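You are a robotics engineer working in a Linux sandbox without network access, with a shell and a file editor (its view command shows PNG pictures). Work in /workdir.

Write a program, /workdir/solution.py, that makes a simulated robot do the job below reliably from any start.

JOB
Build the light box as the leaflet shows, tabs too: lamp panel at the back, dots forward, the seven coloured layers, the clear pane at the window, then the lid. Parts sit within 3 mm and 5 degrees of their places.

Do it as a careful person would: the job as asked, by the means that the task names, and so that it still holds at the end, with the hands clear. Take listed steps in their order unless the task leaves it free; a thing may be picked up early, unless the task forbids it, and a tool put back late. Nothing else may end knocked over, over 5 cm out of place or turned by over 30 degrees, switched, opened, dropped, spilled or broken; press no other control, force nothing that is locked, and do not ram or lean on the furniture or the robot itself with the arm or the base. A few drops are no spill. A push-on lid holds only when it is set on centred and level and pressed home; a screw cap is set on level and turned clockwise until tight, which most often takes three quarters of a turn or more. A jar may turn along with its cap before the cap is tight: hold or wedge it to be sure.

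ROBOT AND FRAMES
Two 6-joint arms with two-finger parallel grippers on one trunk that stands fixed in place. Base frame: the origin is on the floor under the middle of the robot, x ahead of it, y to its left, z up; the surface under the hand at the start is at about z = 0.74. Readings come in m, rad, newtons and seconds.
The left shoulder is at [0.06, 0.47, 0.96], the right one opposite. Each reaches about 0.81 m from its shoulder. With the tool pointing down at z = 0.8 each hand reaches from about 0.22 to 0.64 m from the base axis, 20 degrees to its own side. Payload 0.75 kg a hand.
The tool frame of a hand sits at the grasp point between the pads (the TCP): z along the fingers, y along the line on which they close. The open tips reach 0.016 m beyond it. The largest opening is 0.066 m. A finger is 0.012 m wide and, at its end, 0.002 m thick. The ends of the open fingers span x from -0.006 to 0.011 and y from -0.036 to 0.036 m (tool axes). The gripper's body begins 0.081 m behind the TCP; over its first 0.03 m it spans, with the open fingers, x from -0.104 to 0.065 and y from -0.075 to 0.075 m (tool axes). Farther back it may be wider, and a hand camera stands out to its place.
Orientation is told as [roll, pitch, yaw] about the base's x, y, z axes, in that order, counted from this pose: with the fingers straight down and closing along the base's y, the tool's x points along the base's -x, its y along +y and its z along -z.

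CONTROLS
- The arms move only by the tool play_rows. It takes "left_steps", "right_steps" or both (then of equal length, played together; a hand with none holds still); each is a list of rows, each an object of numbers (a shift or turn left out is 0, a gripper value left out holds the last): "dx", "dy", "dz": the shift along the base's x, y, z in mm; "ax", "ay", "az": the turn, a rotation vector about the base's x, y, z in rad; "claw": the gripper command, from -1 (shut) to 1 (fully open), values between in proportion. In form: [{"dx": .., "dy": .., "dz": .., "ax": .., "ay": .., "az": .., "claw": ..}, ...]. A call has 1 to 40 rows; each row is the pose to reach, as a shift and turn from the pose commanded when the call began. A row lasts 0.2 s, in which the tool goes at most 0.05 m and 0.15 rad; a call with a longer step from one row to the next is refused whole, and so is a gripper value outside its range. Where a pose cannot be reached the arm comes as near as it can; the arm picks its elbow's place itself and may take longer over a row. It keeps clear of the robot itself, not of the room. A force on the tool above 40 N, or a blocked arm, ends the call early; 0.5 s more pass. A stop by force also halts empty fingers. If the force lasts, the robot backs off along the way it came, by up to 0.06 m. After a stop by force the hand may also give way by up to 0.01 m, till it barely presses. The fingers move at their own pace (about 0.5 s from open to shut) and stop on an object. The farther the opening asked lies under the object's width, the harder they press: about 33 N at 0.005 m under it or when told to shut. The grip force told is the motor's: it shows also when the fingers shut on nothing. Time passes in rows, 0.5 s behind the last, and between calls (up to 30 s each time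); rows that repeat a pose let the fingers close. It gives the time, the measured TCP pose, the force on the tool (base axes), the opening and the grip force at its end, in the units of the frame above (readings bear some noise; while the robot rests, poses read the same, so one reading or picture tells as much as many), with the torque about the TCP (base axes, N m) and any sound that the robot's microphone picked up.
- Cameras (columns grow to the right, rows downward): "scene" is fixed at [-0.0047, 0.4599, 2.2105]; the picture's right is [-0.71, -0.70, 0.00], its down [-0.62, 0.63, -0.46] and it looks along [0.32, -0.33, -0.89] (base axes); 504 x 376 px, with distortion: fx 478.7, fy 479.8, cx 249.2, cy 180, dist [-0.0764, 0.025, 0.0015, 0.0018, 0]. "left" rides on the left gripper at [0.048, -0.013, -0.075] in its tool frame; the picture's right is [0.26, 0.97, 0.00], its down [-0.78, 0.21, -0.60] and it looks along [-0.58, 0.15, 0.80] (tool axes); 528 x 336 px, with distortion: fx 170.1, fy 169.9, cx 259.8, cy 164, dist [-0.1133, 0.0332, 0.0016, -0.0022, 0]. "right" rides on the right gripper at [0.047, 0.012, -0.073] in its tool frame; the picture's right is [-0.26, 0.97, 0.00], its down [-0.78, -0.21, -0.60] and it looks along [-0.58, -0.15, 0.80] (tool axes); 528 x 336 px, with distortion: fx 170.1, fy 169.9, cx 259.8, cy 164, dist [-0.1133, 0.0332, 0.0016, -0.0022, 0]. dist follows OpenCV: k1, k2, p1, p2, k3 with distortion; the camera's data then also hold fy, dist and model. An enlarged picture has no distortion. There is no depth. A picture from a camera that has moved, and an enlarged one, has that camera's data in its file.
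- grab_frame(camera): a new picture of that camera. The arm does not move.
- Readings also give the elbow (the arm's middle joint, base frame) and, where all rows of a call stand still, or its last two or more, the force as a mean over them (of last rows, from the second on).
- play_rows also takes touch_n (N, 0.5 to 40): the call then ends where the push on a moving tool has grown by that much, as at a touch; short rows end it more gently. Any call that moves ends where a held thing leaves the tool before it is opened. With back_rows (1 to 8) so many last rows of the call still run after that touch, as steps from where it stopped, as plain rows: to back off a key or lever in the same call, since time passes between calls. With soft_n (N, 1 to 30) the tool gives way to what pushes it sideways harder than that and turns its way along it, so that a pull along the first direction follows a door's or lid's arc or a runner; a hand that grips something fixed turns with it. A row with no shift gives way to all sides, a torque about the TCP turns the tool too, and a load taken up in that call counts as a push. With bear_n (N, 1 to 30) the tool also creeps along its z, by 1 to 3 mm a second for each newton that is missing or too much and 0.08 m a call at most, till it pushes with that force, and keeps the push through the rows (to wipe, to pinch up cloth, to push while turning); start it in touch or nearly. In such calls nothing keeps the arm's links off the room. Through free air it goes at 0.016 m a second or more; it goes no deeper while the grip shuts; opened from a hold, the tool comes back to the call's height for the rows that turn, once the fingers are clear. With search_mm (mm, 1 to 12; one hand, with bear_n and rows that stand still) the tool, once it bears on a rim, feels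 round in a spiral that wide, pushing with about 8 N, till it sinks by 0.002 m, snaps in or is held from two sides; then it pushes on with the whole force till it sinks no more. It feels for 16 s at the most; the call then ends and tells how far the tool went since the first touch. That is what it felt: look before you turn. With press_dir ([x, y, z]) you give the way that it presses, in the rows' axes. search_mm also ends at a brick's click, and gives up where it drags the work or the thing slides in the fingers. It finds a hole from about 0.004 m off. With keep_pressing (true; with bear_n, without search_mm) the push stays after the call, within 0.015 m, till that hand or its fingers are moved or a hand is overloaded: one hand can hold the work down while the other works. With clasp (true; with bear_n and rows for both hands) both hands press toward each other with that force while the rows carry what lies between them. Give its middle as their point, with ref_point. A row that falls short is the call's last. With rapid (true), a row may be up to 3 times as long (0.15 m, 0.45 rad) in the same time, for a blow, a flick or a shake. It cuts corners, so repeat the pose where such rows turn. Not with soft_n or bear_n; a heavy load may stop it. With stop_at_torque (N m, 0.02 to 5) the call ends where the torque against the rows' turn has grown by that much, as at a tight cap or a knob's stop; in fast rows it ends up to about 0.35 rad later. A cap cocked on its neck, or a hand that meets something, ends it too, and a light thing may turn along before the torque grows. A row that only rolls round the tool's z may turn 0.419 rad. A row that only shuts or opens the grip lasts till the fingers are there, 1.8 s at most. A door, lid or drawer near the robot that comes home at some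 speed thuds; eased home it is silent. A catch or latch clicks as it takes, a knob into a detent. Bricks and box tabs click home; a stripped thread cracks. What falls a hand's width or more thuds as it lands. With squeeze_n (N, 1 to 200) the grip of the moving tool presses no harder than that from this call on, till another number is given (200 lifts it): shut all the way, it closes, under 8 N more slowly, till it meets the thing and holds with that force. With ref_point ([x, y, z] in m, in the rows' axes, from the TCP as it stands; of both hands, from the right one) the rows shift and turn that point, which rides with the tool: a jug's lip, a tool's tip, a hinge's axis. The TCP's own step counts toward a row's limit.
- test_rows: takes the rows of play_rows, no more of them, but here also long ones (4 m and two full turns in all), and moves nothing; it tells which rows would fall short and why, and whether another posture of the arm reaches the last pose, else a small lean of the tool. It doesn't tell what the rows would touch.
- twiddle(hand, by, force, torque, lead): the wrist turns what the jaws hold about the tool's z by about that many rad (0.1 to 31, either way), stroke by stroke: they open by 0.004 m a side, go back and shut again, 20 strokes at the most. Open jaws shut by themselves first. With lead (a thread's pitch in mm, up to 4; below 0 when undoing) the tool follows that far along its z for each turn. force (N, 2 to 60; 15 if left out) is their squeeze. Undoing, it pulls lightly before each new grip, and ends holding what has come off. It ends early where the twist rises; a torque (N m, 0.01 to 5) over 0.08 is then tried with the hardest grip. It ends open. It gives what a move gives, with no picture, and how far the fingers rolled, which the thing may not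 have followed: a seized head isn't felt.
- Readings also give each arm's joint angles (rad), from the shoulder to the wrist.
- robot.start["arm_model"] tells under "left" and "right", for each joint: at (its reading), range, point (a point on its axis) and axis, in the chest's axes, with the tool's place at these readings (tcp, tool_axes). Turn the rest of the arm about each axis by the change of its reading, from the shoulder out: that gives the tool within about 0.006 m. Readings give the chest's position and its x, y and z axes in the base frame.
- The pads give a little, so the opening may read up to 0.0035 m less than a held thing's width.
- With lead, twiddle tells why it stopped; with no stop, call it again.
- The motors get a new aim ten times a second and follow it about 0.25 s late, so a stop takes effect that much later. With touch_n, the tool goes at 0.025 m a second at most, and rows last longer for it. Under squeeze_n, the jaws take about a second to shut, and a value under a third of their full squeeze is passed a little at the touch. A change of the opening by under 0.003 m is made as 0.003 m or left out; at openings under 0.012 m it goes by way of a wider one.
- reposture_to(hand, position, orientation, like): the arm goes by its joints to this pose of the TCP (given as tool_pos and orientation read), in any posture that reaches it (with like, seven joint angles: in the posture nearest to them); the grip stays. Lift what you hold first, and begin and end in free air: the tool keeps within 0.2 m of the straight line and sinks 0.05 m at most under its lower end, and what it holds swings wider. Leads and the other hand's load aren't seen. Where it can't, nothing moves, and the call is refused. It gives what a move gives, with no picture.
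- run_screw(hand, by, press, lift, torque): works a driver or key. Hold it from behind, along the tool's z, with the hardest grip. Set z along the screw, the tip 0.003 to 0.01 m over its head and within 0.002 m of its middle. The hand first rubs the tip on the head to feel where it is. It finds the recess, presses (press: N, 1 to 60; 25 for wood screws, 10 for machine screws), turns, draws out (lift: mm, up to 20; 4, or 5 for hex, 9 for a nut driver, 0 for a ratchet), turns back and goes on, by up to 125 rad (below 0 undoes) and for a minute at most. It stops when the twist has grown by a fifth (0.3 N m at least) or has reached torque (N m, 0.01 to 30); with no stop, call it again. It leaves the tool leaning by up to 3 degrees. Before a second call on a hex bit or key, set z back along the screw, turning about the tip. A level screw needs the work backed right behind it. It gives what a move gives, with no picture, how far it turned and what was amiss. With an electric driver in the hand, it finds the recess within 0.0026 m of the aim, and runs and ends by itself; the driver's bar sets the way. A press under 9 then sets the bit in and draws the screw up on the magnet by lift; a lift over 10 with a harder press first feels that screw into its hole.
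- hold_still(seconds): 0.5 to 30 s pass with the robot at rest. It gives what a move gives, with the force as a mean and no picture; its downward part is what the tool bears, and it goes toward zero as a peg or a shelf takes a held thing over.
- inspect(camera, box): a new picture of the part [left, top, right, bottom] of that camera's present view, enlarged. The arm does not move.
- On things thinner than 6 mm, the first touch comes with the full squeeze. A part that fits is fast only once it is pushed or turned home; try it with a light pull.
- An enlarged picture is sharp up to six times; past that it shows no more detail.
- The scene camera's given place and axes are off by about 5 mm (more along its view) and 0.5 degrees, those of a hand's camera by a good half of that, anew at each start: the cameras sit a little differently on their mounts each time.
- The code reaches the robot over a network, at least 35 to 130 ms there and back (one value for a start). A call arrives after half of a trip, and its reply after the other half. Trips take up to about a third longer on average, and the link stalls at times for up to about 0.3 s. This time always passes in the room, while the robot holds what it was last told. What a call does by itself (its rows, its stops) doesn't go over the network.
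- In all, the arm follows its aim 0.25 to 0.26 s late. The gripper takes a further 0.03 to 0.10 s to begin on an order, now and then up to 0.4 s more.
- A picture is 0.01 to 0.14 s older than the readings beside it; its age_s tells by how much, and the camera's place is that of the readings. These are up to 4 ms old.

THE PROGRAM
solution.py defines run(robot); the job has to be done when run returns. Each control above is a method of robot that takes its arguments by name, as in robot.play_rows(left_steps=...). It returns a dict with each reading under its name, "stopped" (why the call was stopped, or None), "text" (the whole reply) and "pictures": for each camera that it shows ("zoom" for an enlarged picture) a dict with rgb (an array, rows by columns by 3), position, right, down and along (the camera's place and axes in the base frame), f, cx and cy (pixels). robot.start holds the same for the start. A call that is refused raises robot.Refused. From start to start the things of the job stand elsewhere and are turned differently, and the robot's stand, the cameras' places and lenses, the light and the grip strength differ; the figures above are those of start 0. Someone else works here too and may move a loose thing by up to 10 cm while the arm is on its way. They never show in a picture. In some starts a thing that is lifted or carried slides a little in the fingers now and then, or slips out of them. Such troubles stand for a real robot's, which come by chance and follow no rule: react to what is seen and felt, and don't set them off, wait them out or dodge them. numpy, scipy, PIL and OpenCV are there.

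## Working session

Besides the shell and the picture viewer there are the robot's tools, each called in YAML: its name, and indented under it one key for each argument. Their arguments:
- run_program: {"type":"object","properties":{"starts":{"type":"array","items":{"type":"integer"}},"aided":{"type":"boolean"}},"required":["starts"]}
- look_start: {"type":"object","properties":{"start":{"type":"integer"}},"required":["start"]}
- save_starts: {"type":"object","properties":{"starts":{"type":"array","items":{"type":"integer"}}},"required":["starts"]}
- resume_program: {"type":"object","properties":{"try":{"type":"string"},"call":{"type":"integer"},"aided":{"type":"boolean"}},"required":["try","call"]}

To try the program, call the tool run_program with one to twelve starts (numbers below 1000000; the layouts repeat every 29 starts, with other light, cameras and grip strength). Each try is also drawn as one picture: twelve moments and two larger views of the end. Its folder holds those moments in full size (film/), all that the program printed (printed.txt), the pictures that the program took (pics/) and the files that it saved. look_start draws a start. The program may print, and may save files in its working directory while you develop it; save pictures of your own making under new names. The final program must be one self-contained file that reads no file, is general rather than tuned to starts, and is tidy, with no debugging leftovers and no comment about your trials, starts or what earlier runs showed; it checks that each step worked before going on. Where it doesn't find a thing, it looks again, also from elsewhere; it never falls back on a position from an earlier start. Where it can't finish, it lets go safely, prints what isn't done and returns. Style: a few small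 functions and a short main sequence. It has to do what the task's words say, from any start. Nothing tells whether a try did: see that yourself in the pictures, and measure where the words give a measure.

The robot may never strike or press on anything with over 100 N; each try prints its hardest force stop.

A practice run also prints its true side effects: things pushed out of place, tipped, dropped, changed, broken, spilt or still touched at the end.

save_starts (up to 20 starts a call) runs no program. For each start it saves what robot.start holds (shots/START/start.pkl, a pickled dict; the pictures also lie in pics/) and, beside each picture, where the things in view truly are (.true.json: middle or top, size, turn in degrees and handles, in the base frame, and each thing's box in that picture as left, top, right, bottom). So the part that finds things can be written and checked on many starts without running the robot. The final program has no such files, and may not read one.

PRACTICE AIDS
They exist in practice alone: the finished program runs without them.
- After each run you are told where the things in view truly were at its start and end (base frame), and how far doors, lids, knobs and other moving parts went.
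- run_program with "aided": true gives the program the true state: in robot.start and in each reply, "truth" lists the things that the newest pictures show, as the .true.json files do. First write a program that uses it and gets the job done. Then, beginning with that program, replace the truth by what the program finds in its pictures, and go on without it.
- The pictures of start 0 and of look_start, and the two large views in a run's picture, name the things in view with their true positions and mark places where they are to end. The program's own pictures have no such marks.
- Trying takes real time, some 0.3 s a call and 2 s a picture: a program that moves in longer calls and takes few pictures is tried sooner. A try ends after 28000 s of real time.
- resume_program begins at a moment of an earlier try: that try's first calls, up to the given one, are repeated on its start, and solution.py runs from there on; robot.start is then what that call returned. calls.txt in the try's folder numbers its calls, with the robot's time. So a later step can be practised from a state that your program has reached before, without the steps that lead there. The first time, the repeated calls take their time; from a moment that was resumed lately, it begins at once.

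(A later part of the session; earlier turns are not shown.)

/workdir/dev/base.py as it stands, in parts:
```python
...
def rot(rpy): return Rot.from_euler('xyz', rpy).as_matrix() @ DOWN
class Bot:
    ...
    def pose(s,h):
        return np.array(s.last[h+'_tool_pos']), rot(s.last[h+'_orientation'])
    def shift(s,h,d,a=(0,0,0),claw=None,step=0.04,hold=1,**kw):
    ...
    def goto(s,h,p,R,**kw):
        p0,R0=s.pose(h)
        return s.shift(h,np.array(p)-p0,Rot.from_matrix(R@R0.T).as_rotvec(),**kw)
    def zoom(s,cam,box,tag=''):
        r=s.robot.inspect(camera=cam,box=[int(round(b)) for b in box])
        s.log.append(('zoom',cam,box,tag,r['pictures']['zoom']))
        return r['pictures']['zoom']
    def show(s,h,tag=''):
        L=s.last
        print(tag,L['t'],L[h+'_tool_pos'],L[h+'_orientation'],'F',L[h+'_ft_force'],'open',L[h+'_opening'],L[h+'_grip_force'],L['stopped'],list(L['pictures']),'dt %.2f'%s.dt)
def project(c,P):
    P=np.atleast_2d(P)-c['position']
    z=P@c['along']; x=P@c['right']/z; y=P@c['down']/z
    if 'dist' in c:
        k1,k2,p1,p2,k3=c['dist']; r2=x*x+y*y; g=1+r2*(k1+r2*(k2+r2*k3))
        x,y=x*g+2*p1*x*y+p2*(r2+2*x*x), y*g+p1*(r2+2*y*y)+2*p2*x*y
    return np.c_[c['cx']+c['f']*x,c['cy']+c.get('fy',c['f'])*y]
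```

View /tmp/a.png

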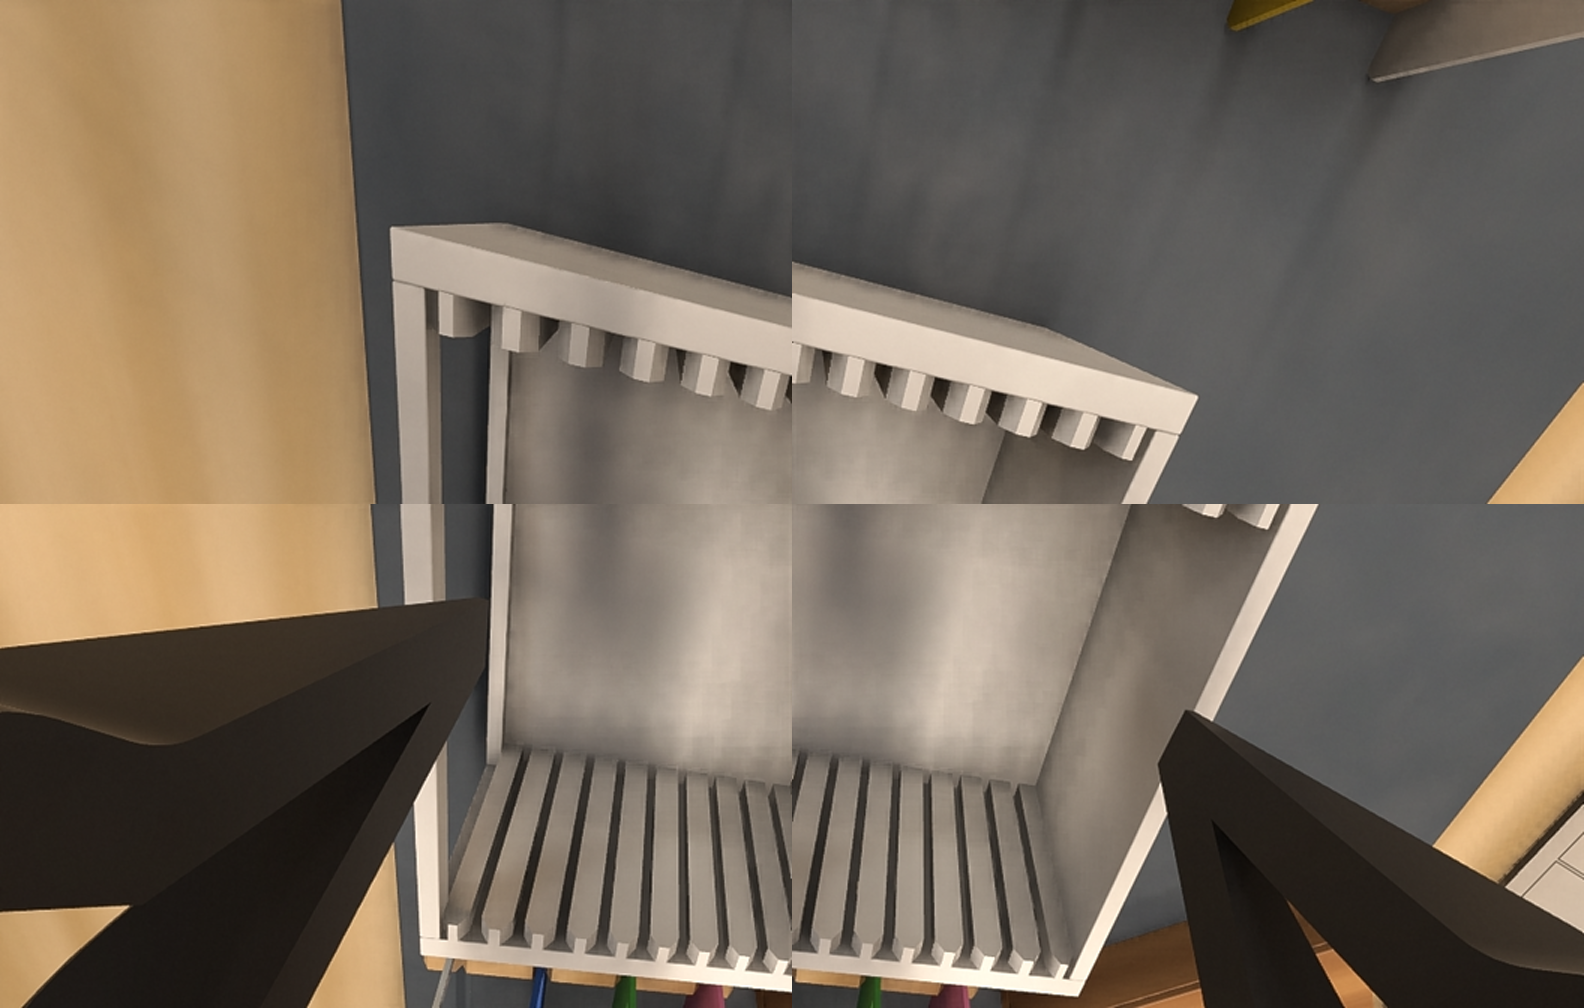

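```bash
cd /workdir; cat > dev/kin.py <<'EOF'
import numpy as np, pickle
from scipy.spatial.transform import Rotation as Rot
from scipy.optimize import least_squares
st=pickle.load(open('/workdir/shots/0/start.pkl','rb'))
M=st['arm_model']
def fk(h,q,M=M,all=False):
    m=M[h]; R=np.eye(3); t=np.array([0,0,0.96]); pts=[]
    for i in range(7):
        a=np.array(m['axis'][i]); p=np.array(m['point'][i]); pts.append(R@p+t)
        if not a.any(): continue
        Q=Rot.from_rotvec(a/np.linalg.norm(a)*(q[i]-m['at'][i])).as_matrix()
        t=t+R@(p-Q@p); R=R@Q
    o=(R@np.array(m['tcp'])+t, R@np.array(m['tool_axes']).T)
    return o+(pts,) if all else o
def ik(h,p,R,q0):
    m=M[h]; lo,hi=np.array(m['range']).T; lo[2]-=1e-6; hi[2]+=1e-6
    def f(q):
        a,b=fk(h,q); return np.r_[a-p,0.2*Rot.from_matrix(b@R.T).as_rotvec()]
    r=least_squares(f,np.clip(q0,lo+1e-9,hi-1e-9),bounds=(lo,hi)); return r.x,np.linalg.norm(r.fun)
if __name__=='__main__':
    for q4 in [0.035,0.2,0.3,0.4,0.5,0.6,0.7,0.8,0.9,1.0,1.2]:
        q=np.array(M['left']['at']); q[3]=q4
        p,R,pts=fk('left',q,all=True); print(q4,np.linalg.norm(pts[5]-pts[1]).round(4),np.linalg.norm(pts[5]-p).round(4))
    cards=dict(lamp=('left',.612,.042,.539),pink=('right',.537,-.042,.528),orange=('left',.532,-.014,.517),yellow=('left',.572,.014,.506),green=('right',.502,.042,.495),teal=('left',.452,-.042,.484),blue=('right',.465,-.014,.473),purple=('left',.492,.014,.462),pane=('right',.432,.042,.451))
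    for fy in [0.03,-0.07]:
      print('frame y',fy)
      for n,(h,rx,tab,sx) in cards.items():
        s=1 if h=='left' else -1; sh=np.array([.06,.47*s,.96]); out=[]
        for gy,gz in [(tab,0.945),(s*0.045,0.93)]:
          for th in [20,30,40,50,60,75]:
            t=np.radians(th); w=np.array([sx,fy+gy+s*.2*np.sin(t),gz+.2*np.cos(t)])
            out.append('%.3f'%np.linalg.norm(w-sh))
          out.append('|')
        print('%7s'%n,h[0],' '.join(out))
EOF
python3 dev/kin.py; python3 -c "
import pickle
L=pickle.load(open('runs/004_start10/log.pkl','rb'))
for e in L:
    if e[0]=='move': print(e[2].round(3),e[4]['left_joint angles'],e[4]['text'].split('\n')[0][:200])
" | head -14
```

```text
0.035 0.6038 0.1997
0.2 0.6058 0.1997
0.3 0.605 0.1997
0.4 0.6026 0.1997
0.5 0.5988 0.1997
0.6 0.5935 0.1997
0.7 0.5867 0.1997
0.8 0.5784 0.1997
0.9 0.5687 0.1997
1.0 0.5575 0.1997
1.2 0.5311 0.1997
frame y 0.03
   lamp l 0.607 0.586 0.567 0.550 0.536 0.522 | 0.601 0.580 0.562 0.546 0.532 0.520 |
   pink r 0.633 0.610 0.589 0.570 0.554 0.539 | 0.627 0.605 0.584 0.566 0.551 0.537 |
 orange l 0.622 0.599 0.578 0.559 0.543 0.527 | 0.583 0.562 0.543 0.526 0.513 0.500 |
 yellow l 0.597 0.575 0.554 0.535 0.520 0.504 | 0.575 0.554 0.534 0.517 0.503 0.490 |
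  green r 0.666 0.640 0.616 0.594 0.577 0.559 | 0.603 0.579 0.558 0.539 0.523 0.508 |
   teal l 0.617 0.592 0.569 0.548 0.531 0.514 | 0.558 0.536 0.516 0.498 0.484 0.470 |
   blue r 0.612 0.587 0.563 0.542 0.525 0.508 | 0.587 0.563 0.541 0.521 0.505 0.489 |
 purple l 0.565 0.541 0.519 0.499 0.482 0.466 | 0.541 0.519 0.498 0.479 0.464 0.450 |
   pane r 0.638 0.611 0.586 0.563 0.544 0.525 | 0.572 0.547 0.524 0.504 0.487 0.471 |
frame y -0.07
   lamp l 0.666 0.643 0.621 0.601 0.585 0.569 | 0.661 0.637 0.616 0.597 0.581 0.567 |
   pink r 0.577 0.557 0.539 0.523 0.510 0.498 | 0.571 0.552 0.534 0.519 0.507 0.496 |
 orange l 0.689 0.663 0.639 0.618 0.601 0.583 | 0.645 0.621 0.599 0.579 0.563 0.548 |
 yellow l 0.662 0.637 0.613 0.592 0.575 0.558 | 0.637 0.613 0.590 0.570 0.554 0.539 |
  green r 0.599 0.576 0.554 0.534 0.518 0.502 | 0.544 0.524 0.506 0.490 0.477 0.465 |
   teal l 0.688 0.661 0.636 0.614 0.595 0.576 | 0.622 0.597 0.574 0.553 0.537 0.521 |
   blue r 0.549 0.527 0.506 0.487 0.472 0.457 | 0.527 0.506 0.487 0.470 0.457 0.444 |
 purple l 0.633 0.607 0.582 0.560 0.542 0.523 | 0.607 0.581 0.558 0.537 0.520 0.503 |
   pane r 0.568 0.543 0.520 0.499 0.482 0.465 | 0.510 0.488 0.468 0.451 0.437 0.424 |
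[-0.018 -0.296 -0.04 ] [-0.744, 0.059, 0.0, 1.775, 0.002, 1.337, -0.74] t: 2.4
[ 0.074 -0.414  0.022] [0.457, 0.073, 0.0, 1.682, 0.003, 1.386, -1.115] t: 5.8
[ 0.098 -0.243 -0.1  ] [0.749, 1.079, 0.0, 0.323, -0.002, 1.744, -0.826] t: 8.1
[ 0.004 -0.01  -0.   ] [0.749, 1.091, 0.0, 0.302, -0.005, 1.749, -0.826] t: 9.4
[ 0.003 -0.02  -0.034] [0.752, 1.089, 0.0, 0.326, -0.005, 1.723, -0.822] t: 10.3
[0.002 0.    0.   ] [0.752, 1.107, 0.0, 0.298, -0.005, 1.735, -0.822] t: 11.8
[0.002 0.    0.   ] [0.752, 1.115, 0.0, 0.281, -0.005, 1.744, -0.822] t: 12.8
[0.002 0.    0.   ] [0.752, 1.117, 0.0, 0.279, -0.005, 1.745, -0.822] t: 13.6
[0.002 0.    0.   ] [0.752, 1.117, 0.0, 0.279, -0.005, 1.745, -0.822] t: 14.6
[0.002 0.    0.   ] [0.752, 1.117, 0.0, 0.279, -0.005, 1.745, -0.822] t: 15.4
[0.002 0.    0.   ] [0.749, 1.122, 0.0, 0.267, -0.005, 1.751, -0.826] t: 16.4
[-0.002  0.     0.   ] [0.749, 1.124, 0.0, 0.267, -0.005, 1.751, -0.826] t: 17.4
[-0.002  0.     0.   ] [0.749, 1.112, 0.0, 0.347, -0.005, 1.71, -0.826] t: 18.4
[-0.002  0.     0.   ] [0.75, 1.087, 0.0, 0.393, -0.005, 1.688, -0.824] t: 19.4
```

View /workdir/runs/004_start10/pics/006_zoom.png

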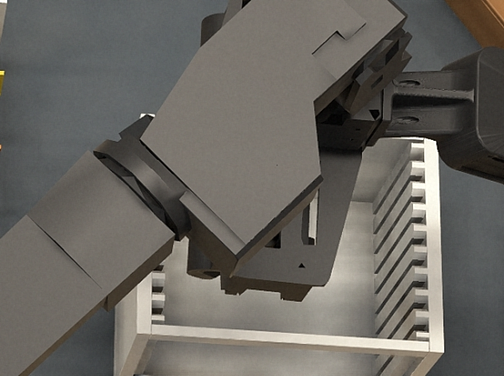

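```bash
cd /workdir; cat >> dev/base.py <<'EOF'
def lean(h,th,camup=True):
    s=1 if h=='left' else -1; t=np.radians(th)
    z=np.array([0,-s*np.sin(t),-np.cos(t)]); x=np.array([0,-s*np.cos(t),np.sin(t)])*(1 if camup else -1)
    return np.c_[x,np.cross(z,x),z]
EOF
cat dev/base.py > solution.py; cat >> solution.py <<'EOF'
def run(robot):
    b=Bot(robot)
    sc=robot.start['pictures']['scene']
    def sz(P,w=84,tag=''):
        u,v=project(sc,P)[0]
        return b.zoom('scene',[u-w/2,v-w*0.373,u+w/2,v+w*0.373],(tag,b.pose('left')))
    b.goto('right',[0.3,-0.45,1.0],rot([0,0,0]))
    # side profile: tool y along the line of sight
    P=np.array([0.40,0.02,1.10]); los=P+[0,0.1,0]-sc['position']; los/=np.linalg.norm(los)
    z=np.array([0.3,-1,0.]); z-=los*(z@los); z/=np.linalg.norm(z)
    R=np.c_[np.cross(los,z),los,z]
    b.goto('left',P,R,claw=-1); b.show('left'); print(b.last['left_joint angles'])
    sz(P-0.10*z,200,'side')
    sz(P-0.04*z,90,'side')
    R=np.c_[-los,np.cross(z,-los),z]
    b.goto('left',P,R,claw=-0.4); b.show('left'); print(b.last['left_joint angles'])
    sz(P-0.10*z,200,'top')
    sz(P-0.04*z,90,'top')
    b.goto('left',[0.51,0.075,0.96],lean('left',50)); b.show('left'); print(b.last['left_joint angles'])
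    b.log.append(('frame',robot.grab_frame(camera='left')['pictures']['left']))
    for d in [(1,0,0)]*6+[(-1,0,0)]*6+[(0,1,0)]*6+[(0,-1,0)]*6+[(0,0,1)]*6+[(0,0,-1)]*6:
        b.shift('left',np.array(d)*0.002); print(d,b.last['left_tool_pos'],b.last['left_orientation'],b.last['left_ft_force'],b.last['left_joint angles'])
    b.goto('left',[0.51,0.075,1.0],lean('left',50)@Rot.from_rotvec([0,0,-1.5]).as_matrix()); b.show('left'); print(b.last['left_joint angles'])
    b.goto('left',[0.51,0.075,0.96],lean('left',50,False)); b.show('left'); print(b.last['left_joint angles'])
    b.log.append(('frame',robot.grab_frame(camera='left')['pictures']['left']))
    pickle.dump(b.log,open('log.pkl','wb'))
EOF
```

```text
(no output)
```

run_program:
  starts: [1]
  aided: true

```text
start 1: the program ran to its end; ended at 50 s after 48 calls; force stops 0; side effects: none; picture: runs/005_start1/film.png
truly, at the start (base frame, m): clear pane middle [0.432, -0.175, 0.801], turned -90.0 degrees; purple landscape layer middle [0.492, 0.235, 0.801], turned -90.0 degrees; blue landscape layer middle [0.465, -0.175, 0.801], turned -90.0 degrees; teal landscape layer middle [0.452, 0.235, 0.801], turned -90.0 degrees; green landscape layer middle [0.502, -0.175, 0.801], turned -90.0 degrees; yellow landscape layer middle [0.572, 0.235, 0.801], turned -90.0 degrees; orange landscape layer middle [0.532, 0.235, 0.801], turned -90.0 degrees; pink landscape layer middle [0.537, -0.175, 0.801], turned -90.0 degrees; white lamp panel middle [0.612, 0.235, 0.801], turned -90.0 degrees; wooden light box lid middle [0.635, -0.175, 0.776], turned -90.0 degrees; white light box frame middle [0.495, 0.03, 0.794], turned -90.0 degrees; slate project board middle [0.565, 0.03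, 0.755], turned -90.0 degrees
truly, at the end (base frame, m): clear pane middle [0.432, -0.175, 0.801], turned -90.0 degrees; purple landscape layer middle [0.492, 0.235, 0.801], turned -90.0 degrees; blue landscape layer middle [0.465, -0.175, 0.801], turned -90.0 degrees; teal landscape layer middle [0.452, 0.235, 0.801], turned -90.0 degrees; green landscape layer middle [0.502, -0.175, 0.801], turned -90.0 degrees; yellow landscape layer middle [0.572, 0.235, 0.801], turned -90.0 degrees; orange landscape layer middle [0.532, 0.235, 0.801], turned -90.0 degrees; pink landscape layer middle [0.537, -0.175, 0.801], turned -90.0 degrees; white lamp panel middle [0.612, 0.235, 0.801], turned -90.0 degrees; wooden light box lid middle [0.635, -0.175, 0.776], turned -90.0 degrees; white light box frame middle [0.495, 0.03, 0.794], turned -90.0 degrees; slate project board middle [0.565, 0.03, 0.755], turned -90.0 degrees; light box leaflet middle [0.872, 0.143, 0.873], turned -91.0 degrees
 -1, 0) [0.5084, 0.085, 0.9515] [0.045, 0.88, 1.6] [6.0, -3.9, -4.3] [0.471, 0.62, 0.0, 1.26, 0.942, 1.038, 1.637]
(0, -1, 0) [0.5084, 0.0851, 0.9517] [0.045, 0.88, 1.6] [2.6, -2.0, -4.7] [0.471, 0.618, 0.0, 1.26, 0.942, 1.038, 1.637]
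(0, -1, 0) [0.5087, 0.0843, 0.9531] [0.049, 0.881, 1.606] [-0.9, 1.4, -4.5] [0.473, 0.618, 0.0, 1.257, 0.942, 1.038, 1.644]
(0, -1, 0) [0.5083, 0.0816, 0.9559] [0.044, 0.885, 1.601] [-3.8, 2.4, -3.1] [0.476, 0.618, 0.0, 1.25, 0.942, 1.038, 1.648]
(0, -1, 0) [0.5079, 0.0791, 0.9581] [0.04, 0.886, 1.597] [-5.6, 3.2, -2.5] [0.482, 0.618, 0.0, 1.243, 0.941, 1.038, 1.655]
(0, -1, 0) [0.5074, 0.078, 0.9587] [0.04, 0.886, 1.597] [-5.3, 3.8, -2.5] [0.483, 0.618, 0.0, 1.241, 0.941, 1.038, 1.658]
(0, 0, 1) [0.5088, 0.0779, 0.9606] [0.035, 0.887, 1.595] [-5.8, 3.3, -2.6] [0.483, 0.618, 0.0, 1.234, 0.937, 1.038, 1.663]
(0, 0, 1) [0.5089, 0.0776, 0.9611] [0.035, 0.885, 1.597] [-4.3, 2.7, -2.9] [0.483, 0.618, 0.0, 1.232, 0.934, 1.038, 1.667]
(0, 0, 1) [0.5085, 0.0777, 0.9612] [0.04, 0.883, 1.6] [-1.4, 0.6, -4.0] [0.485, 0.618, 0.0, 1.23, 0.932, 1.04, 1.672]
(0, 0, 1) [0.5088, 0.0775, 0.9631] [0.042, 0.883, 1.602] [-3.3, 1.7, -4.7] [0.485, 0.618, 0.0, 1.225, 0.929, 1.045, 1.679]
(0, 0, 1) [0.5092, 0.0771, 0.9648] [0.044, 0.883, 1.604] [2.4, -1.0, -2.4] [0.485, 0.616, 0.0, 1.22, 0.925, 1.049, 1.686]
(0, 0, 1) [0.5088, 0.0773, 0.9649] [0.047, 0.882, 1.606] [-0.9, 0.7, -5.2] [0.485, 0.616, 0.0, 1.22, 0.925, 1.051, 1.688]
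(0, 0, -1) [0.5088, 0.0772, 0.9652] [0.045, 0.882, 1.604] [5.7, -3.0, -2.0] [0.485, 0.616, 0.0, 1.218, 0.923, 1.051, 1.688]
(0, 0, -1) [0.5087, 0.0772, 0.9653] [0.04, 0.882, 1.597] [6.4, -3.7, -0.9] [0.485, 0.616, 0.0, 1.218, 0.923, 1.051, 1.682]
(0, 0, -1) [0.5092, 0.0769, 0.9654] [0.03, 0.885, 1.588] [9.1, -2.7, 0.4] [0.485, 0.616, 0.0, 1.22, 0.927, 1.047, 1.677]
(0, 0, -1) [0.5094, 0.0768, 0.9654] [0.028, 0.885, 1.588] [6.2, -2.2, 2.1] [0.485, 0.616, 0.0, 1.22, 0.927, 1.045, 1.676]
(0, 0, -1) [0.5097, 0.0766, 0.9653] [0.023, 0.887, 1.583] [6.1, -2.0, 1.3] [0.485, 0.616, 0.0, 1.222, 0.93, 1.042, 1.67]
(0, 0, -1) [0.5092, 0.0767, 0.9632] [0.023, 0.887, 1.583] [3.2, -1.0, 0.8] [0.485, 0.616, 0.0, 1.229, 0.934, 1.038, 1.663]
 49.5 [0.5094, 0.0751, 0.9798] [0.831, 0.196, 2.955] F [12.7, -7.2, -3.2] open 0.0201 0.0 None [] dt 3.85
[0.499, 0.606, 0.0, 1.171, 0.853, 1.072, 3.051]
 50.2 [0.5095, 0.0745, 0.9805] [0.834, 0.192, 2.962] F [13.3, -7.1, -2.9] open 0.0201 0.0 None [] dt 1.15
[0.499, 0.604, 0.0, 1.173, 0.859, 1.068, 3.056]
```

```bash
cd /workdir; head -26 runs/005_start1/printed.txt | cut -c1-170; cat > /tmp/v.py <<'EOF'
import sys; sys.path.insert(0,'/workdir/dev')
from base import *
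L=pickle.load(open('/workdir/runs/005_start1/log.pkl','rb'))
ims=[]
for e in L:
    if e[0]=='zoom':
        c=e[4]; (tag,(p,R))=e[3]; im=cv2.resize(c['rgb'][:,:,::-1],None,fx=1.6,fy=1.6,interpolation=cv2.INTER_CUBIC)
        im=(255*(im/255.)**0.7).astype(np.uint8)
        ax=R[:,0] if tag=='side' else R[:,1]
        for a in np.arange(-0.12,0.121,0.02):
            for z in np.arange(-0.22,0.021,0.02):
                u=project(c,p+ax*a+R[:,2]*z)[0]*1.6
                cv2.circle(im,tuple(int(x) for x in u),2,(0,0,255) if abs(a)<1e-6 or abs(z)<1e-6 else (0,255,0),-1)
        u=project(c,p+ax*0.04)[0]*1.6; cv2.putText(im,'+',tuple(int(x) for x in u),0,1,(0,0,255),2)
        ims.append(im)
cv2.imwrite('/tmp/a.png',np.vstack([np.hstack(ims[:2]),np.hstack(ims[2:4])]))
fr=[e[1]['rgb'][:,:,::-1] for e in L if e[0]=='frame']
cv2.imwrite('/tmp/b.png',cv2.resize(fr[0],None,fx=2,fy=2,interpolation=cv2.INTER_CUBIC))
EOF
python3 /tmp/v.py
```

```text
 6.1 [0.3996, 0.0218, 1.0973] [-1.688, -0.064, 0.307] F [-5.0, 4.6, 2.0] open 0.0 23.0 None [] dt 3.18
[0.744, 0.244, 0.0, 1.901, 2.414, 0.853, -1.04]
 9.6 [0.401, 0.0194, 1.0946] [-2.503, 1.448, -0.62] F [-3.9, 3.5, -1.2] open 0.0201 0.0 None [] dt 3.68
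[0.749, 0.246, 0.0, 1.894, 2.416, 0.827, 0.524]
 11.9 [0.5061, 0.0743, 0.9657] [0.017, 0.893, 1.578] F [-12.6, 6.0, -1.0] open 0.0201 0.0 None [] dt 2.01
[0.492, 0.606, 0.0, 1.241, 0.941, 1.03, 1.658]
(1, 0, 0) [0.5072, 0.0733, 0.9655] [0.016, 0.892, 1.574] [-12.6, 5.2, -0.1] [0.492, 0.613, 0.0, 1.229, 0.937, 1.035, 1.662]
(1, 0, 0) [0.5096, 0.0736, 0.965] [0.016, 0.892, 1.574] [-12.0, 5.7, -0.8] [0.49, 0.621, 0.0, 1.216, 0.935, 1.038, 1.665]
(1, 0, 0) [0.5119, 0.0743, 0.9652] [0.016, 0.892, 1.574] [-13.2, 6.8, -0.6] [0.487, 0.627, 0.0, 1.206, 0.932, 1.044, 1.669]
(1, 0, 0) [0.5133, 0.074, 0.9646] [0.017, 0.892, 1.576] [-12.0, 5.8, -0.8] [0.485, 0.634, 0.0, 1.196, 0.93, 1.049, 1.672]
(1, 0, 0) [0.5155, 0.0741, 0.9655] [0.016, 0.892, 1.574] [-13.7, 4.9, 0.1] [0.483, 0.639, 0.0, 1.183, 0.929, 1.052, 1.676]
(1, 0, 0) [0.5177, 0.0744, 0.9653] [0.017, 0.892, 1.576] [-12.6, 5.7, -0.3] [0.48, 0.648, 0.0, 1.169, 0.927, 1.058, 1.679]
(-1, 0, 0) [0.5177, 0.0745, 0.9652] [0.017, 0.892, 1.576] [3.5, -1.5, 2.0] [0.48, 0.648, 0.0, 1.169, 0.927, 1.058, 1.679]
(-1, 0, 0) [0.5165, 0.0753, 0.9619] [0.028, 0.889, 1.587] [7.2, -3.9, 1.7] [0.48, 0.648, 0.0, 1.178, 0.927, 1.056, 1.679]
(-1, 0, 0) [0.5153, 0.0765, 0.9576] [0.037, 0.883, 1.593] [11.3, -5.5, 0.7] [0.48, 0.648, 0.0, 1.192, 0.927, 1.052, 1.676]
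(-1, 0, 0) [0.5136, 0.0772, 0.9536] [0.045, 0.88, 1.602] [14.1, -7.4, -1.4] [0.48, 0.646, 0.0, 1.204, 0.929, 1.047, 1.67]
(-1, 0, 0) [0.5116, 0.0766, 0.9504] [0.05, 0.876, 1.606] [17.8, -7.6, -1.7] [0.483, 0.646, 0.0, 1.215, 0.93, 1.042, 1.667]
(-1, 0, 0) [0.51, 0.0768, 0.9507] [0.052, 0.876, 1.606] [16.0, -8.7, -3.0] [0.485, 0.639, 0.0, 1.225, 0.934, 1.038, 1.665]
(0, 1, 0) [0.5092, 0.077, 0.9504] [0.05, 0.878, 1.604] [16.7, -7.9, -2.2] [0.485, 0.637, 0.0, 1.229, 0.934, 1.038, 1.66]
(0, 1, 0) [0.5081, 0.0776, 0.9504] [0.051, 0.878, 1.6] [15.5, -8.4, -2.7] [0.485, 0.634, 0.0, 1.236, 0.937, 1.038, 1.655]
(0, 1, 0) [0.5086, 0.0794, 0.9505] [0.049, 0.878, 1.6] [14.8, -7.7, -3.0] [0.482, 0.632, 0.0, 1.241, 0.937, 1.038, 1.651]
(0, 1, 0) [0.5073, 0.0816, 0.9501] [0.05, 0.878, 1.6] [16.3, -7.4, -1.8] [0.478, 0.625, 0.0, 1.253, 0.941, 1.038, 1.644]
(0, 1, 0) [0.5083, 0.0836, 0.9517] [0.047, 0.878, 1.6] [13.7, -9.1, -4.1] [0.475, 0.621, 0.0, 1.257, 0.941, 1.038, 1.641]
(0, 1, 0) [0.5084, 0.085, 0.9512] [0.045, 0.878, 1.6] [14.6, -8.7, -2.3] [0.471, 0.62, 0.0, 1.26, 0.942, 1.038, 1.637]
(0, -1, 0) [0.5084, 0.085, 0.9515] [0.045, 0.88, 1.6] [6.0, -3.9, -4.3] [0.471, 0.62, 0.0, 1.26, 0.942, 1.038, 1.637]
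(0, -1, 0) [0.5084, 0.0851, 0.9517] [0.045, 0.88, 1.6] [2.6, -2.0, -4.7] [0.471, 0.618, 0.0, 1.26, 0.942, 1.038, 1.637]
```

View /tmp/a.png

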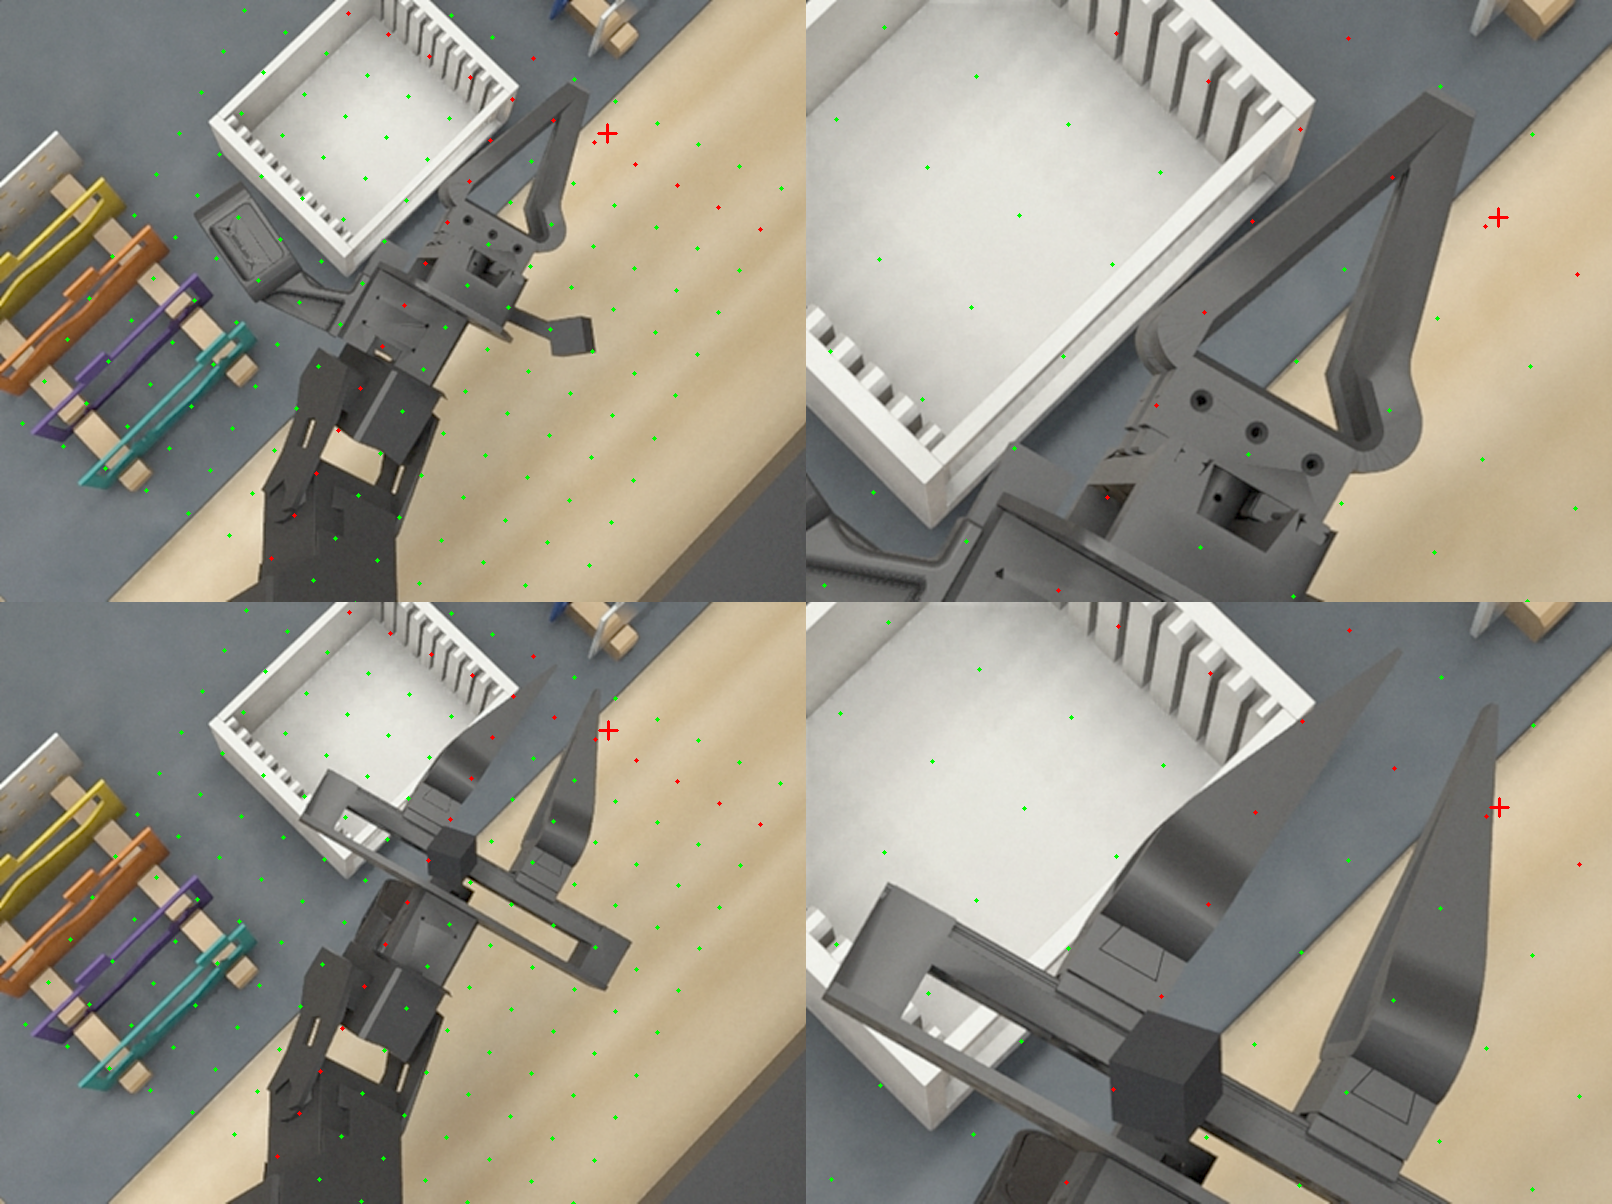

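View /tmp/b.png

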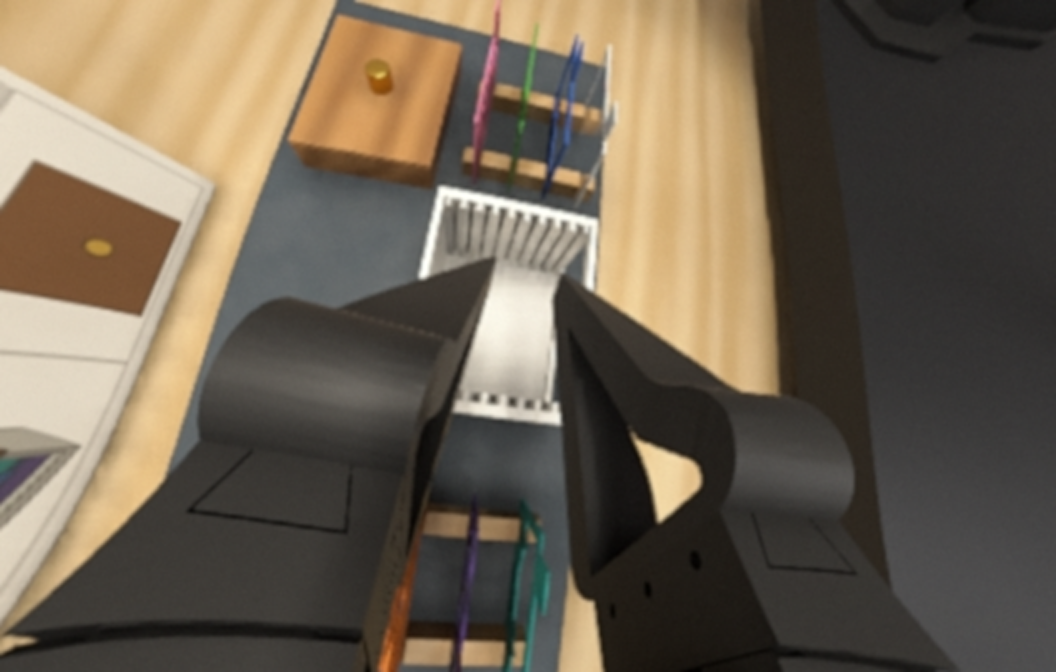

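```bash
cd /workdir; cat >> dev/base.py <<'EOF'
def aim(cam_pos,target,up=1):
    z=np.array(target)-np.array(cam_pos); z/=np.linalg.norm(z)
    x=np.array([0,0,1.0])*up; x=x-z*(x@z); x/=np.linalg.norm(x)
    R=np.c_[x,np.cross(z,x),z]@Rot.from_rotvec([0,np.radians(9),0]).as_matrix()
    return np.array(cam_pos)-R@[0.048,0,-0.074],R
def boxof(c,P,m=8):
    u=project(c,P); lo=u.min(0)-m; hi=u.max(0)+m
    return np.r_[np.clip(lo,0,[527,335]),np.clip(hi,1,[528,336])]
def corners(c,s):
    return np.array(c)+np.array([[i,j,k] for i in (-.5,.5) for j in (-.5,.5) for k in (-.5,.5)])*s
EOF
cat dev/base.py > solution.py; cat >> solution.py <<'EOF'
def run(robot):
    b=Bot(robot)
    def via(h,p,R):
        b.goto(h,p,R); b.show(h); print('   ',b.last[h+'_joint angles'])
    def shot(h,tag,boxes):
        r=robot.grab_frame(camera=h); c=r['pictures'][h]; b.log.append(('frame',h,tag,c,b.last[h+'_joint angles']))
        for P in boxes:
            b.zoom(h,P if len(P)==4 else boxof(c,P,18),tag)
    F=corners([.495,.03,.7945],[.114,.145,.093])
    via('left',[0.40,0.40,1.0],rot([0,0,-0.8]))
    via('right',[0.35,-0.35,1.0],rot([0,0,0]))
    via('right',*aim([0.30,-0.05,0.99],[0.495,0.03,0.83],-1)); shot('right','obs_camdown',[F,[0,0,528,336]])
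    via('right',*aim([0.32,-0.02,0.92],[0.495,0.03,0.81],-1)); shot('right','obs_low',[F])
    via('right',*aim([0.36,-0.1,1.02],[0.495,0.03,0.83],-1)); shot('right','obs_diag',[F])
    via('right',*aim([0.28,-0.175,0.90],[0.432,-0.175,0.80],-1)); shot('right','pane',[corners([.432,-.175,.801],[.002,.13,.107])])
    via('right',[0.35,-0.35,1.0],rot([0,0,0.8]))
    b.goto('right',[0.537,-0.27,0.89],lean('right',50,False),claw=-0.3); shot('right','pre_pink',[[100,0,428,208]])
    via('right',[0.432,-0.27,0.89],lean('right',50,False)); shot('right','pre_pane',[[100,0,428,208]])
    via('right',[0.35,-0.35,1.0],rot([0,0,0.8]))
    b.goto('left',[0.612,0.33,0.89],lean('left',50,False),claw=-0.3); b.show('left'); print(b.last['left_joint angles']); shot('left','pre_lamp',[[100,0,428,208]])
    via('left',[0.56,0.33,0.96],lean('left',50,False))
    via('left',[0.539,0.095,0.95],lean('left',50,False)); shot('left','hover',[[100,0,428,208]])
    via('left',[0.35,0.35,1.0],rot([0,0,-0.8]))
    via('left',*aim([0.30,0.235,0.92],[0.452,0.235,0.80],-1)); shot('left','teal',[corners([.452,.235,.801],[.002,.13,.107])])
    pickle.dump(b.log,open('log.pkl','wb'))
EOF
```

```text
(no output)
```

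run_program:
  starts: [1]
  aided: true

```text
start 1: the program ran to its end; ended at 33 s after 34 calls; force stops 0; side effects: none; picture: runs/006_start1/film.png
truly, at the start (base frame, m): clear pane middle [0.432, -0.175, 0.801], turned -90.0 degrees; purple landscape layer middle [0.492, 0.235, 0.801], turned -90.0 degrees; blue landscape layer middle [0.465, -0.175, 0.801], turned -90.0 degrees; teal landscape layer middle [0.452, 0.235, 0.801], turned -90.0 degrees; green landscape layer middle [0.502, -0.175, 0.801], turned -90.0 degrees; yellow landscape layer middle [0.572, 0.235, 0.801], turned -90.0 degrees; orange landscape layer middle [0.532, 0.235, 0.801], turned -90.0 degrees; pink landscape layer middle [0.537, -0.175, 0.801], turned -90.0 degrees; white lamp panel middle [0.612, 0.235, 0.801], turned -90.0 degrees; wooden light box lid middle [0.635, -0.175, 0.776], turned -90.0 degrees; white light box frame middle [0.495, 0.03, 0.794], turned -90.0 degrees; slate project board middle [0.565, 0.03, 0.755], turned -90.0 degrees
truly, at the end (base frame, m): clear pane middle [0.432, -0.175, 0.801], turned -90.0 degrees; purple landscape layer middle [0.492, 0.235, 0.801], turned -90.0 degrees; blue landscape layer middle [0.465, -0.175, 0.801], turned -90.0 degrees; teal landscape layer middle [0.452, 0.235, 0.801], turned -90.0 degrees; green landscape layer middle [0.502, -0.175, 0.801], turned -90.0 degrees; yellow landscape layer middle [0.572, 0.235, 0.801], turned -90.0 degrees; orange landscape layer middle [0.532, 0.235, 0.801], turned -90.0 degrees; pink landscape layer middle [0.537, -0.175, 0.801], turned -90.0 degrees; white lamp panel middle [0.612, 0.235, 0.801], turned -90.0 degrees; wooden light box lid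 middle [0.635, -0.175, 0.776], turned -90.0 degrees; white light box frame middle [0.495, 0.03, 0.794], turned -90.0 degrees; slate project board middle [0.565, 0.03, 0.755], turned -90.0 degrees
 2.2 [0.3987, 0.3997, 1.0043] [-0.016, -0.003, -0.798] F [-1.2, 0.2, 1.2] open 0.0661 0.1 None [] dt 1.52
    [0.195, -0.023, 0.0, 1.785, 0.016, 1.386, -0.607]
 4.1 [0.3507, -0.3488, 1.0007] [0.002, 0.009, 0.002] F [10.2, 4.2, 1.9] open 0.0661 0.1 None [] dt 1.57
    [0.391, -0.119, 0.0, 1.906, 0.007, 1.363, 0.387]
 6.7 [0.377, -0.023, 0.9672] [-0.004, -0.765, 0.4] F [-5.1, -10.3, 0.5] open 0.0661 0.0 None [] dt 2.02
    [1.122, 0.347, 0.0, 1.6, -0.761, 0.73, 1.185]
 8.2 [0.4062, 0.0044, 0.9096] [0.004, -0.871, 0.279] F [-4.5, -11.1, 2.7] open 0.0661 0.1 None [] dt 0.79
    [1.138, 0.567, 0.0, 1.497, -1.052, 0.726, 1.559]
 10.1 [0.4182, -0.0401, 0.9705] [0.005, -0.593, 0.757] F [1.1, 1.2, -7.2] open 0.0661 0.1 None [] dt 1.09
    [0.904, 0.358, 0.0, 1.496, -0.119, 0.703, 0.211]
 12.3 [0.3687, -0.1731, 0.9083] [0.003, -0.874, -0.003] F [3.3, 4.5, 1.2] open 0.0661 0.0 None [] dt 1.67
    [1.087, 0.197, 0.0, 2.133, -1.258, 0.794, 2.025]
 15.1 [0.3462, -0.3506, 0.9984] [0.012, 0.009, 0.798] F [-8.6, -3.2, -3.8] open 0.0661 0.1 None [] dt 1.88
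    [0.391, -0.131, 0.0, 1.927, 0.007, 1.36, -0.408]
 19.1 [0.4345, -0.2701, 0.8865] [0.014, -0.878, 1.567] F [11.1, 0.9, -5.1] open 0.0236 0.0 None [] dt 1.08
    [0.122, 0.36, 0.0, 1.967, 1.08, 1.049, -2.143]
 21.8 [0.3504, -0.3496, 1.0015] [-0.01, 0.019, 0.821] F [1.5, -0.6, -5.8] open 0.0236 0.1 None [] dt 1.94
    [0.403, -0.117, 0.0, 1.902, -0.017, 1.372, -0.414]
 24.4 [0.6101, 0.3294, 0.8852] [-0.026, -0.876, -1.547] F [-14.5, -0.7, 2.0] open 0.0232 0.0 None [] dt 2.26
[-0.023, 0.869, 0.0, 1.025, 0.894, 1.391, -1.82]
 25.9 [0.5633, 0.3303, 0.9499] [-0.019, -0.88, -1.56] F [15.4, -1.0, -4.3] open 0.0232 0.1 None [] dt 1.51
    [-0.028, 0.613, 0.0, 1.278, 0.895, 1.401, -1.831]
 27.8 [0.5344, 0.0954, 0.9593] [0.017, -0.866, -1.59] F [-12.5, 6.3, 0.4] open 0.0232 0.0 None [] dt 1.96
    [0.44, 0.663, 0.0, 1.147, 0.894, 1.08, -1.484]
 30.6 [0.3565, 0.3485, 1.0028] [0.011, 0.005, -0.818] F [9.9, -4.5, 1.0] open 0.0232 0.0 None [] dt 2.57
    [0.396, -0.106, 0.0, 1.887, -0.014, 1.365, -0.419]
 33.1 [0.3816, 0.2393, 0.9024] [0.01, -0.745, 0.007] F [-0.8, 3.4, 2.3] open 0.0232 0.1 None [] dt 2.84
    [0.899, 0.072, 0.0, 2.257, -1.133, 0.639, 1.799]
```

```bash
cd /workdir; cat > dev/sheet.py <<'EOF'
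import cv2,numpy as np
def sheet(ims,cols,path='/tmp/a.png',size=(528,336),labels=None):
    ims=[cv2.resize(np.ascontiguousarray(i),size,interpolation=cv2.INTER_CUBIC) for i in ims]
    for k,i in enumerate(ims):
        cv2.putText(i,str(labels[k] if labels else k),(4,16),0,0.5,(0,255,255),1)
    while len(ims)%cols: ims.append(ims[0]*0)
    cv2.imwrite(path,np.vstack([np.hstack(ims[i:i+cols]) for i in range(0,len(ims),cols)]))
EOF
cat > /tmp/v.py <<'EOF'
import sys; sys.path.insert(0,'/workdir/dev')
from base import *; from sheet import sheet
L=pickle.load(open('/workdir/runs/006_start1/log.pkl','rb'))
Z=[e for e in L if e[0]=='zoom']
for e in Z: print(e[3],np.round(e[2]),e[4]['f'],e[4]['cx'],e[4]['cy'],e[4]['rgb'].shape)
sheet([e[4]['rgb'][:,:,::-1] for e in Z if e[3]!='obs_low'],3,size=(634,403),labels=[e[3] for e in Z if e[3]!='obs_low'])
EOF
python3 /tmp/v.py
```

```text
obs_camdown [182.   0. 346. 130.] 382.3 251.3 411.6 (335, 528, 3)
obs_camdown [  0   0 528 336] 154.5 258.9 164.0 (335, 528, 3)
obs_low [143.   0. 367. 148.] 339.7 272.4 366.7 (335, 528, 3)
obs_diag [179.   0. 344. 147.] 343.1 258.4 369.1 (335, 528, 3)
pane [163.   0. 345. 142.] 353.7 275.4 380.7 (335, 528, 3)
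pre_pink [100   0 428 208] 247.8 254.6 264.5 (335, 528, 3)
pre_pane [100   0 428 208] 247.8 254.6 264.5 (335, 528, 3)
pre_lamp [100   0 428 208] 247.8 254.6 264.5 (335, 528, 3)
hover [100   0 428 208] 247.8 254.6 264.5 (335, 528, 3)
teal [164.   6. 334. 157.] 337.8 286.4 348.7 (335, 528, 3)
```

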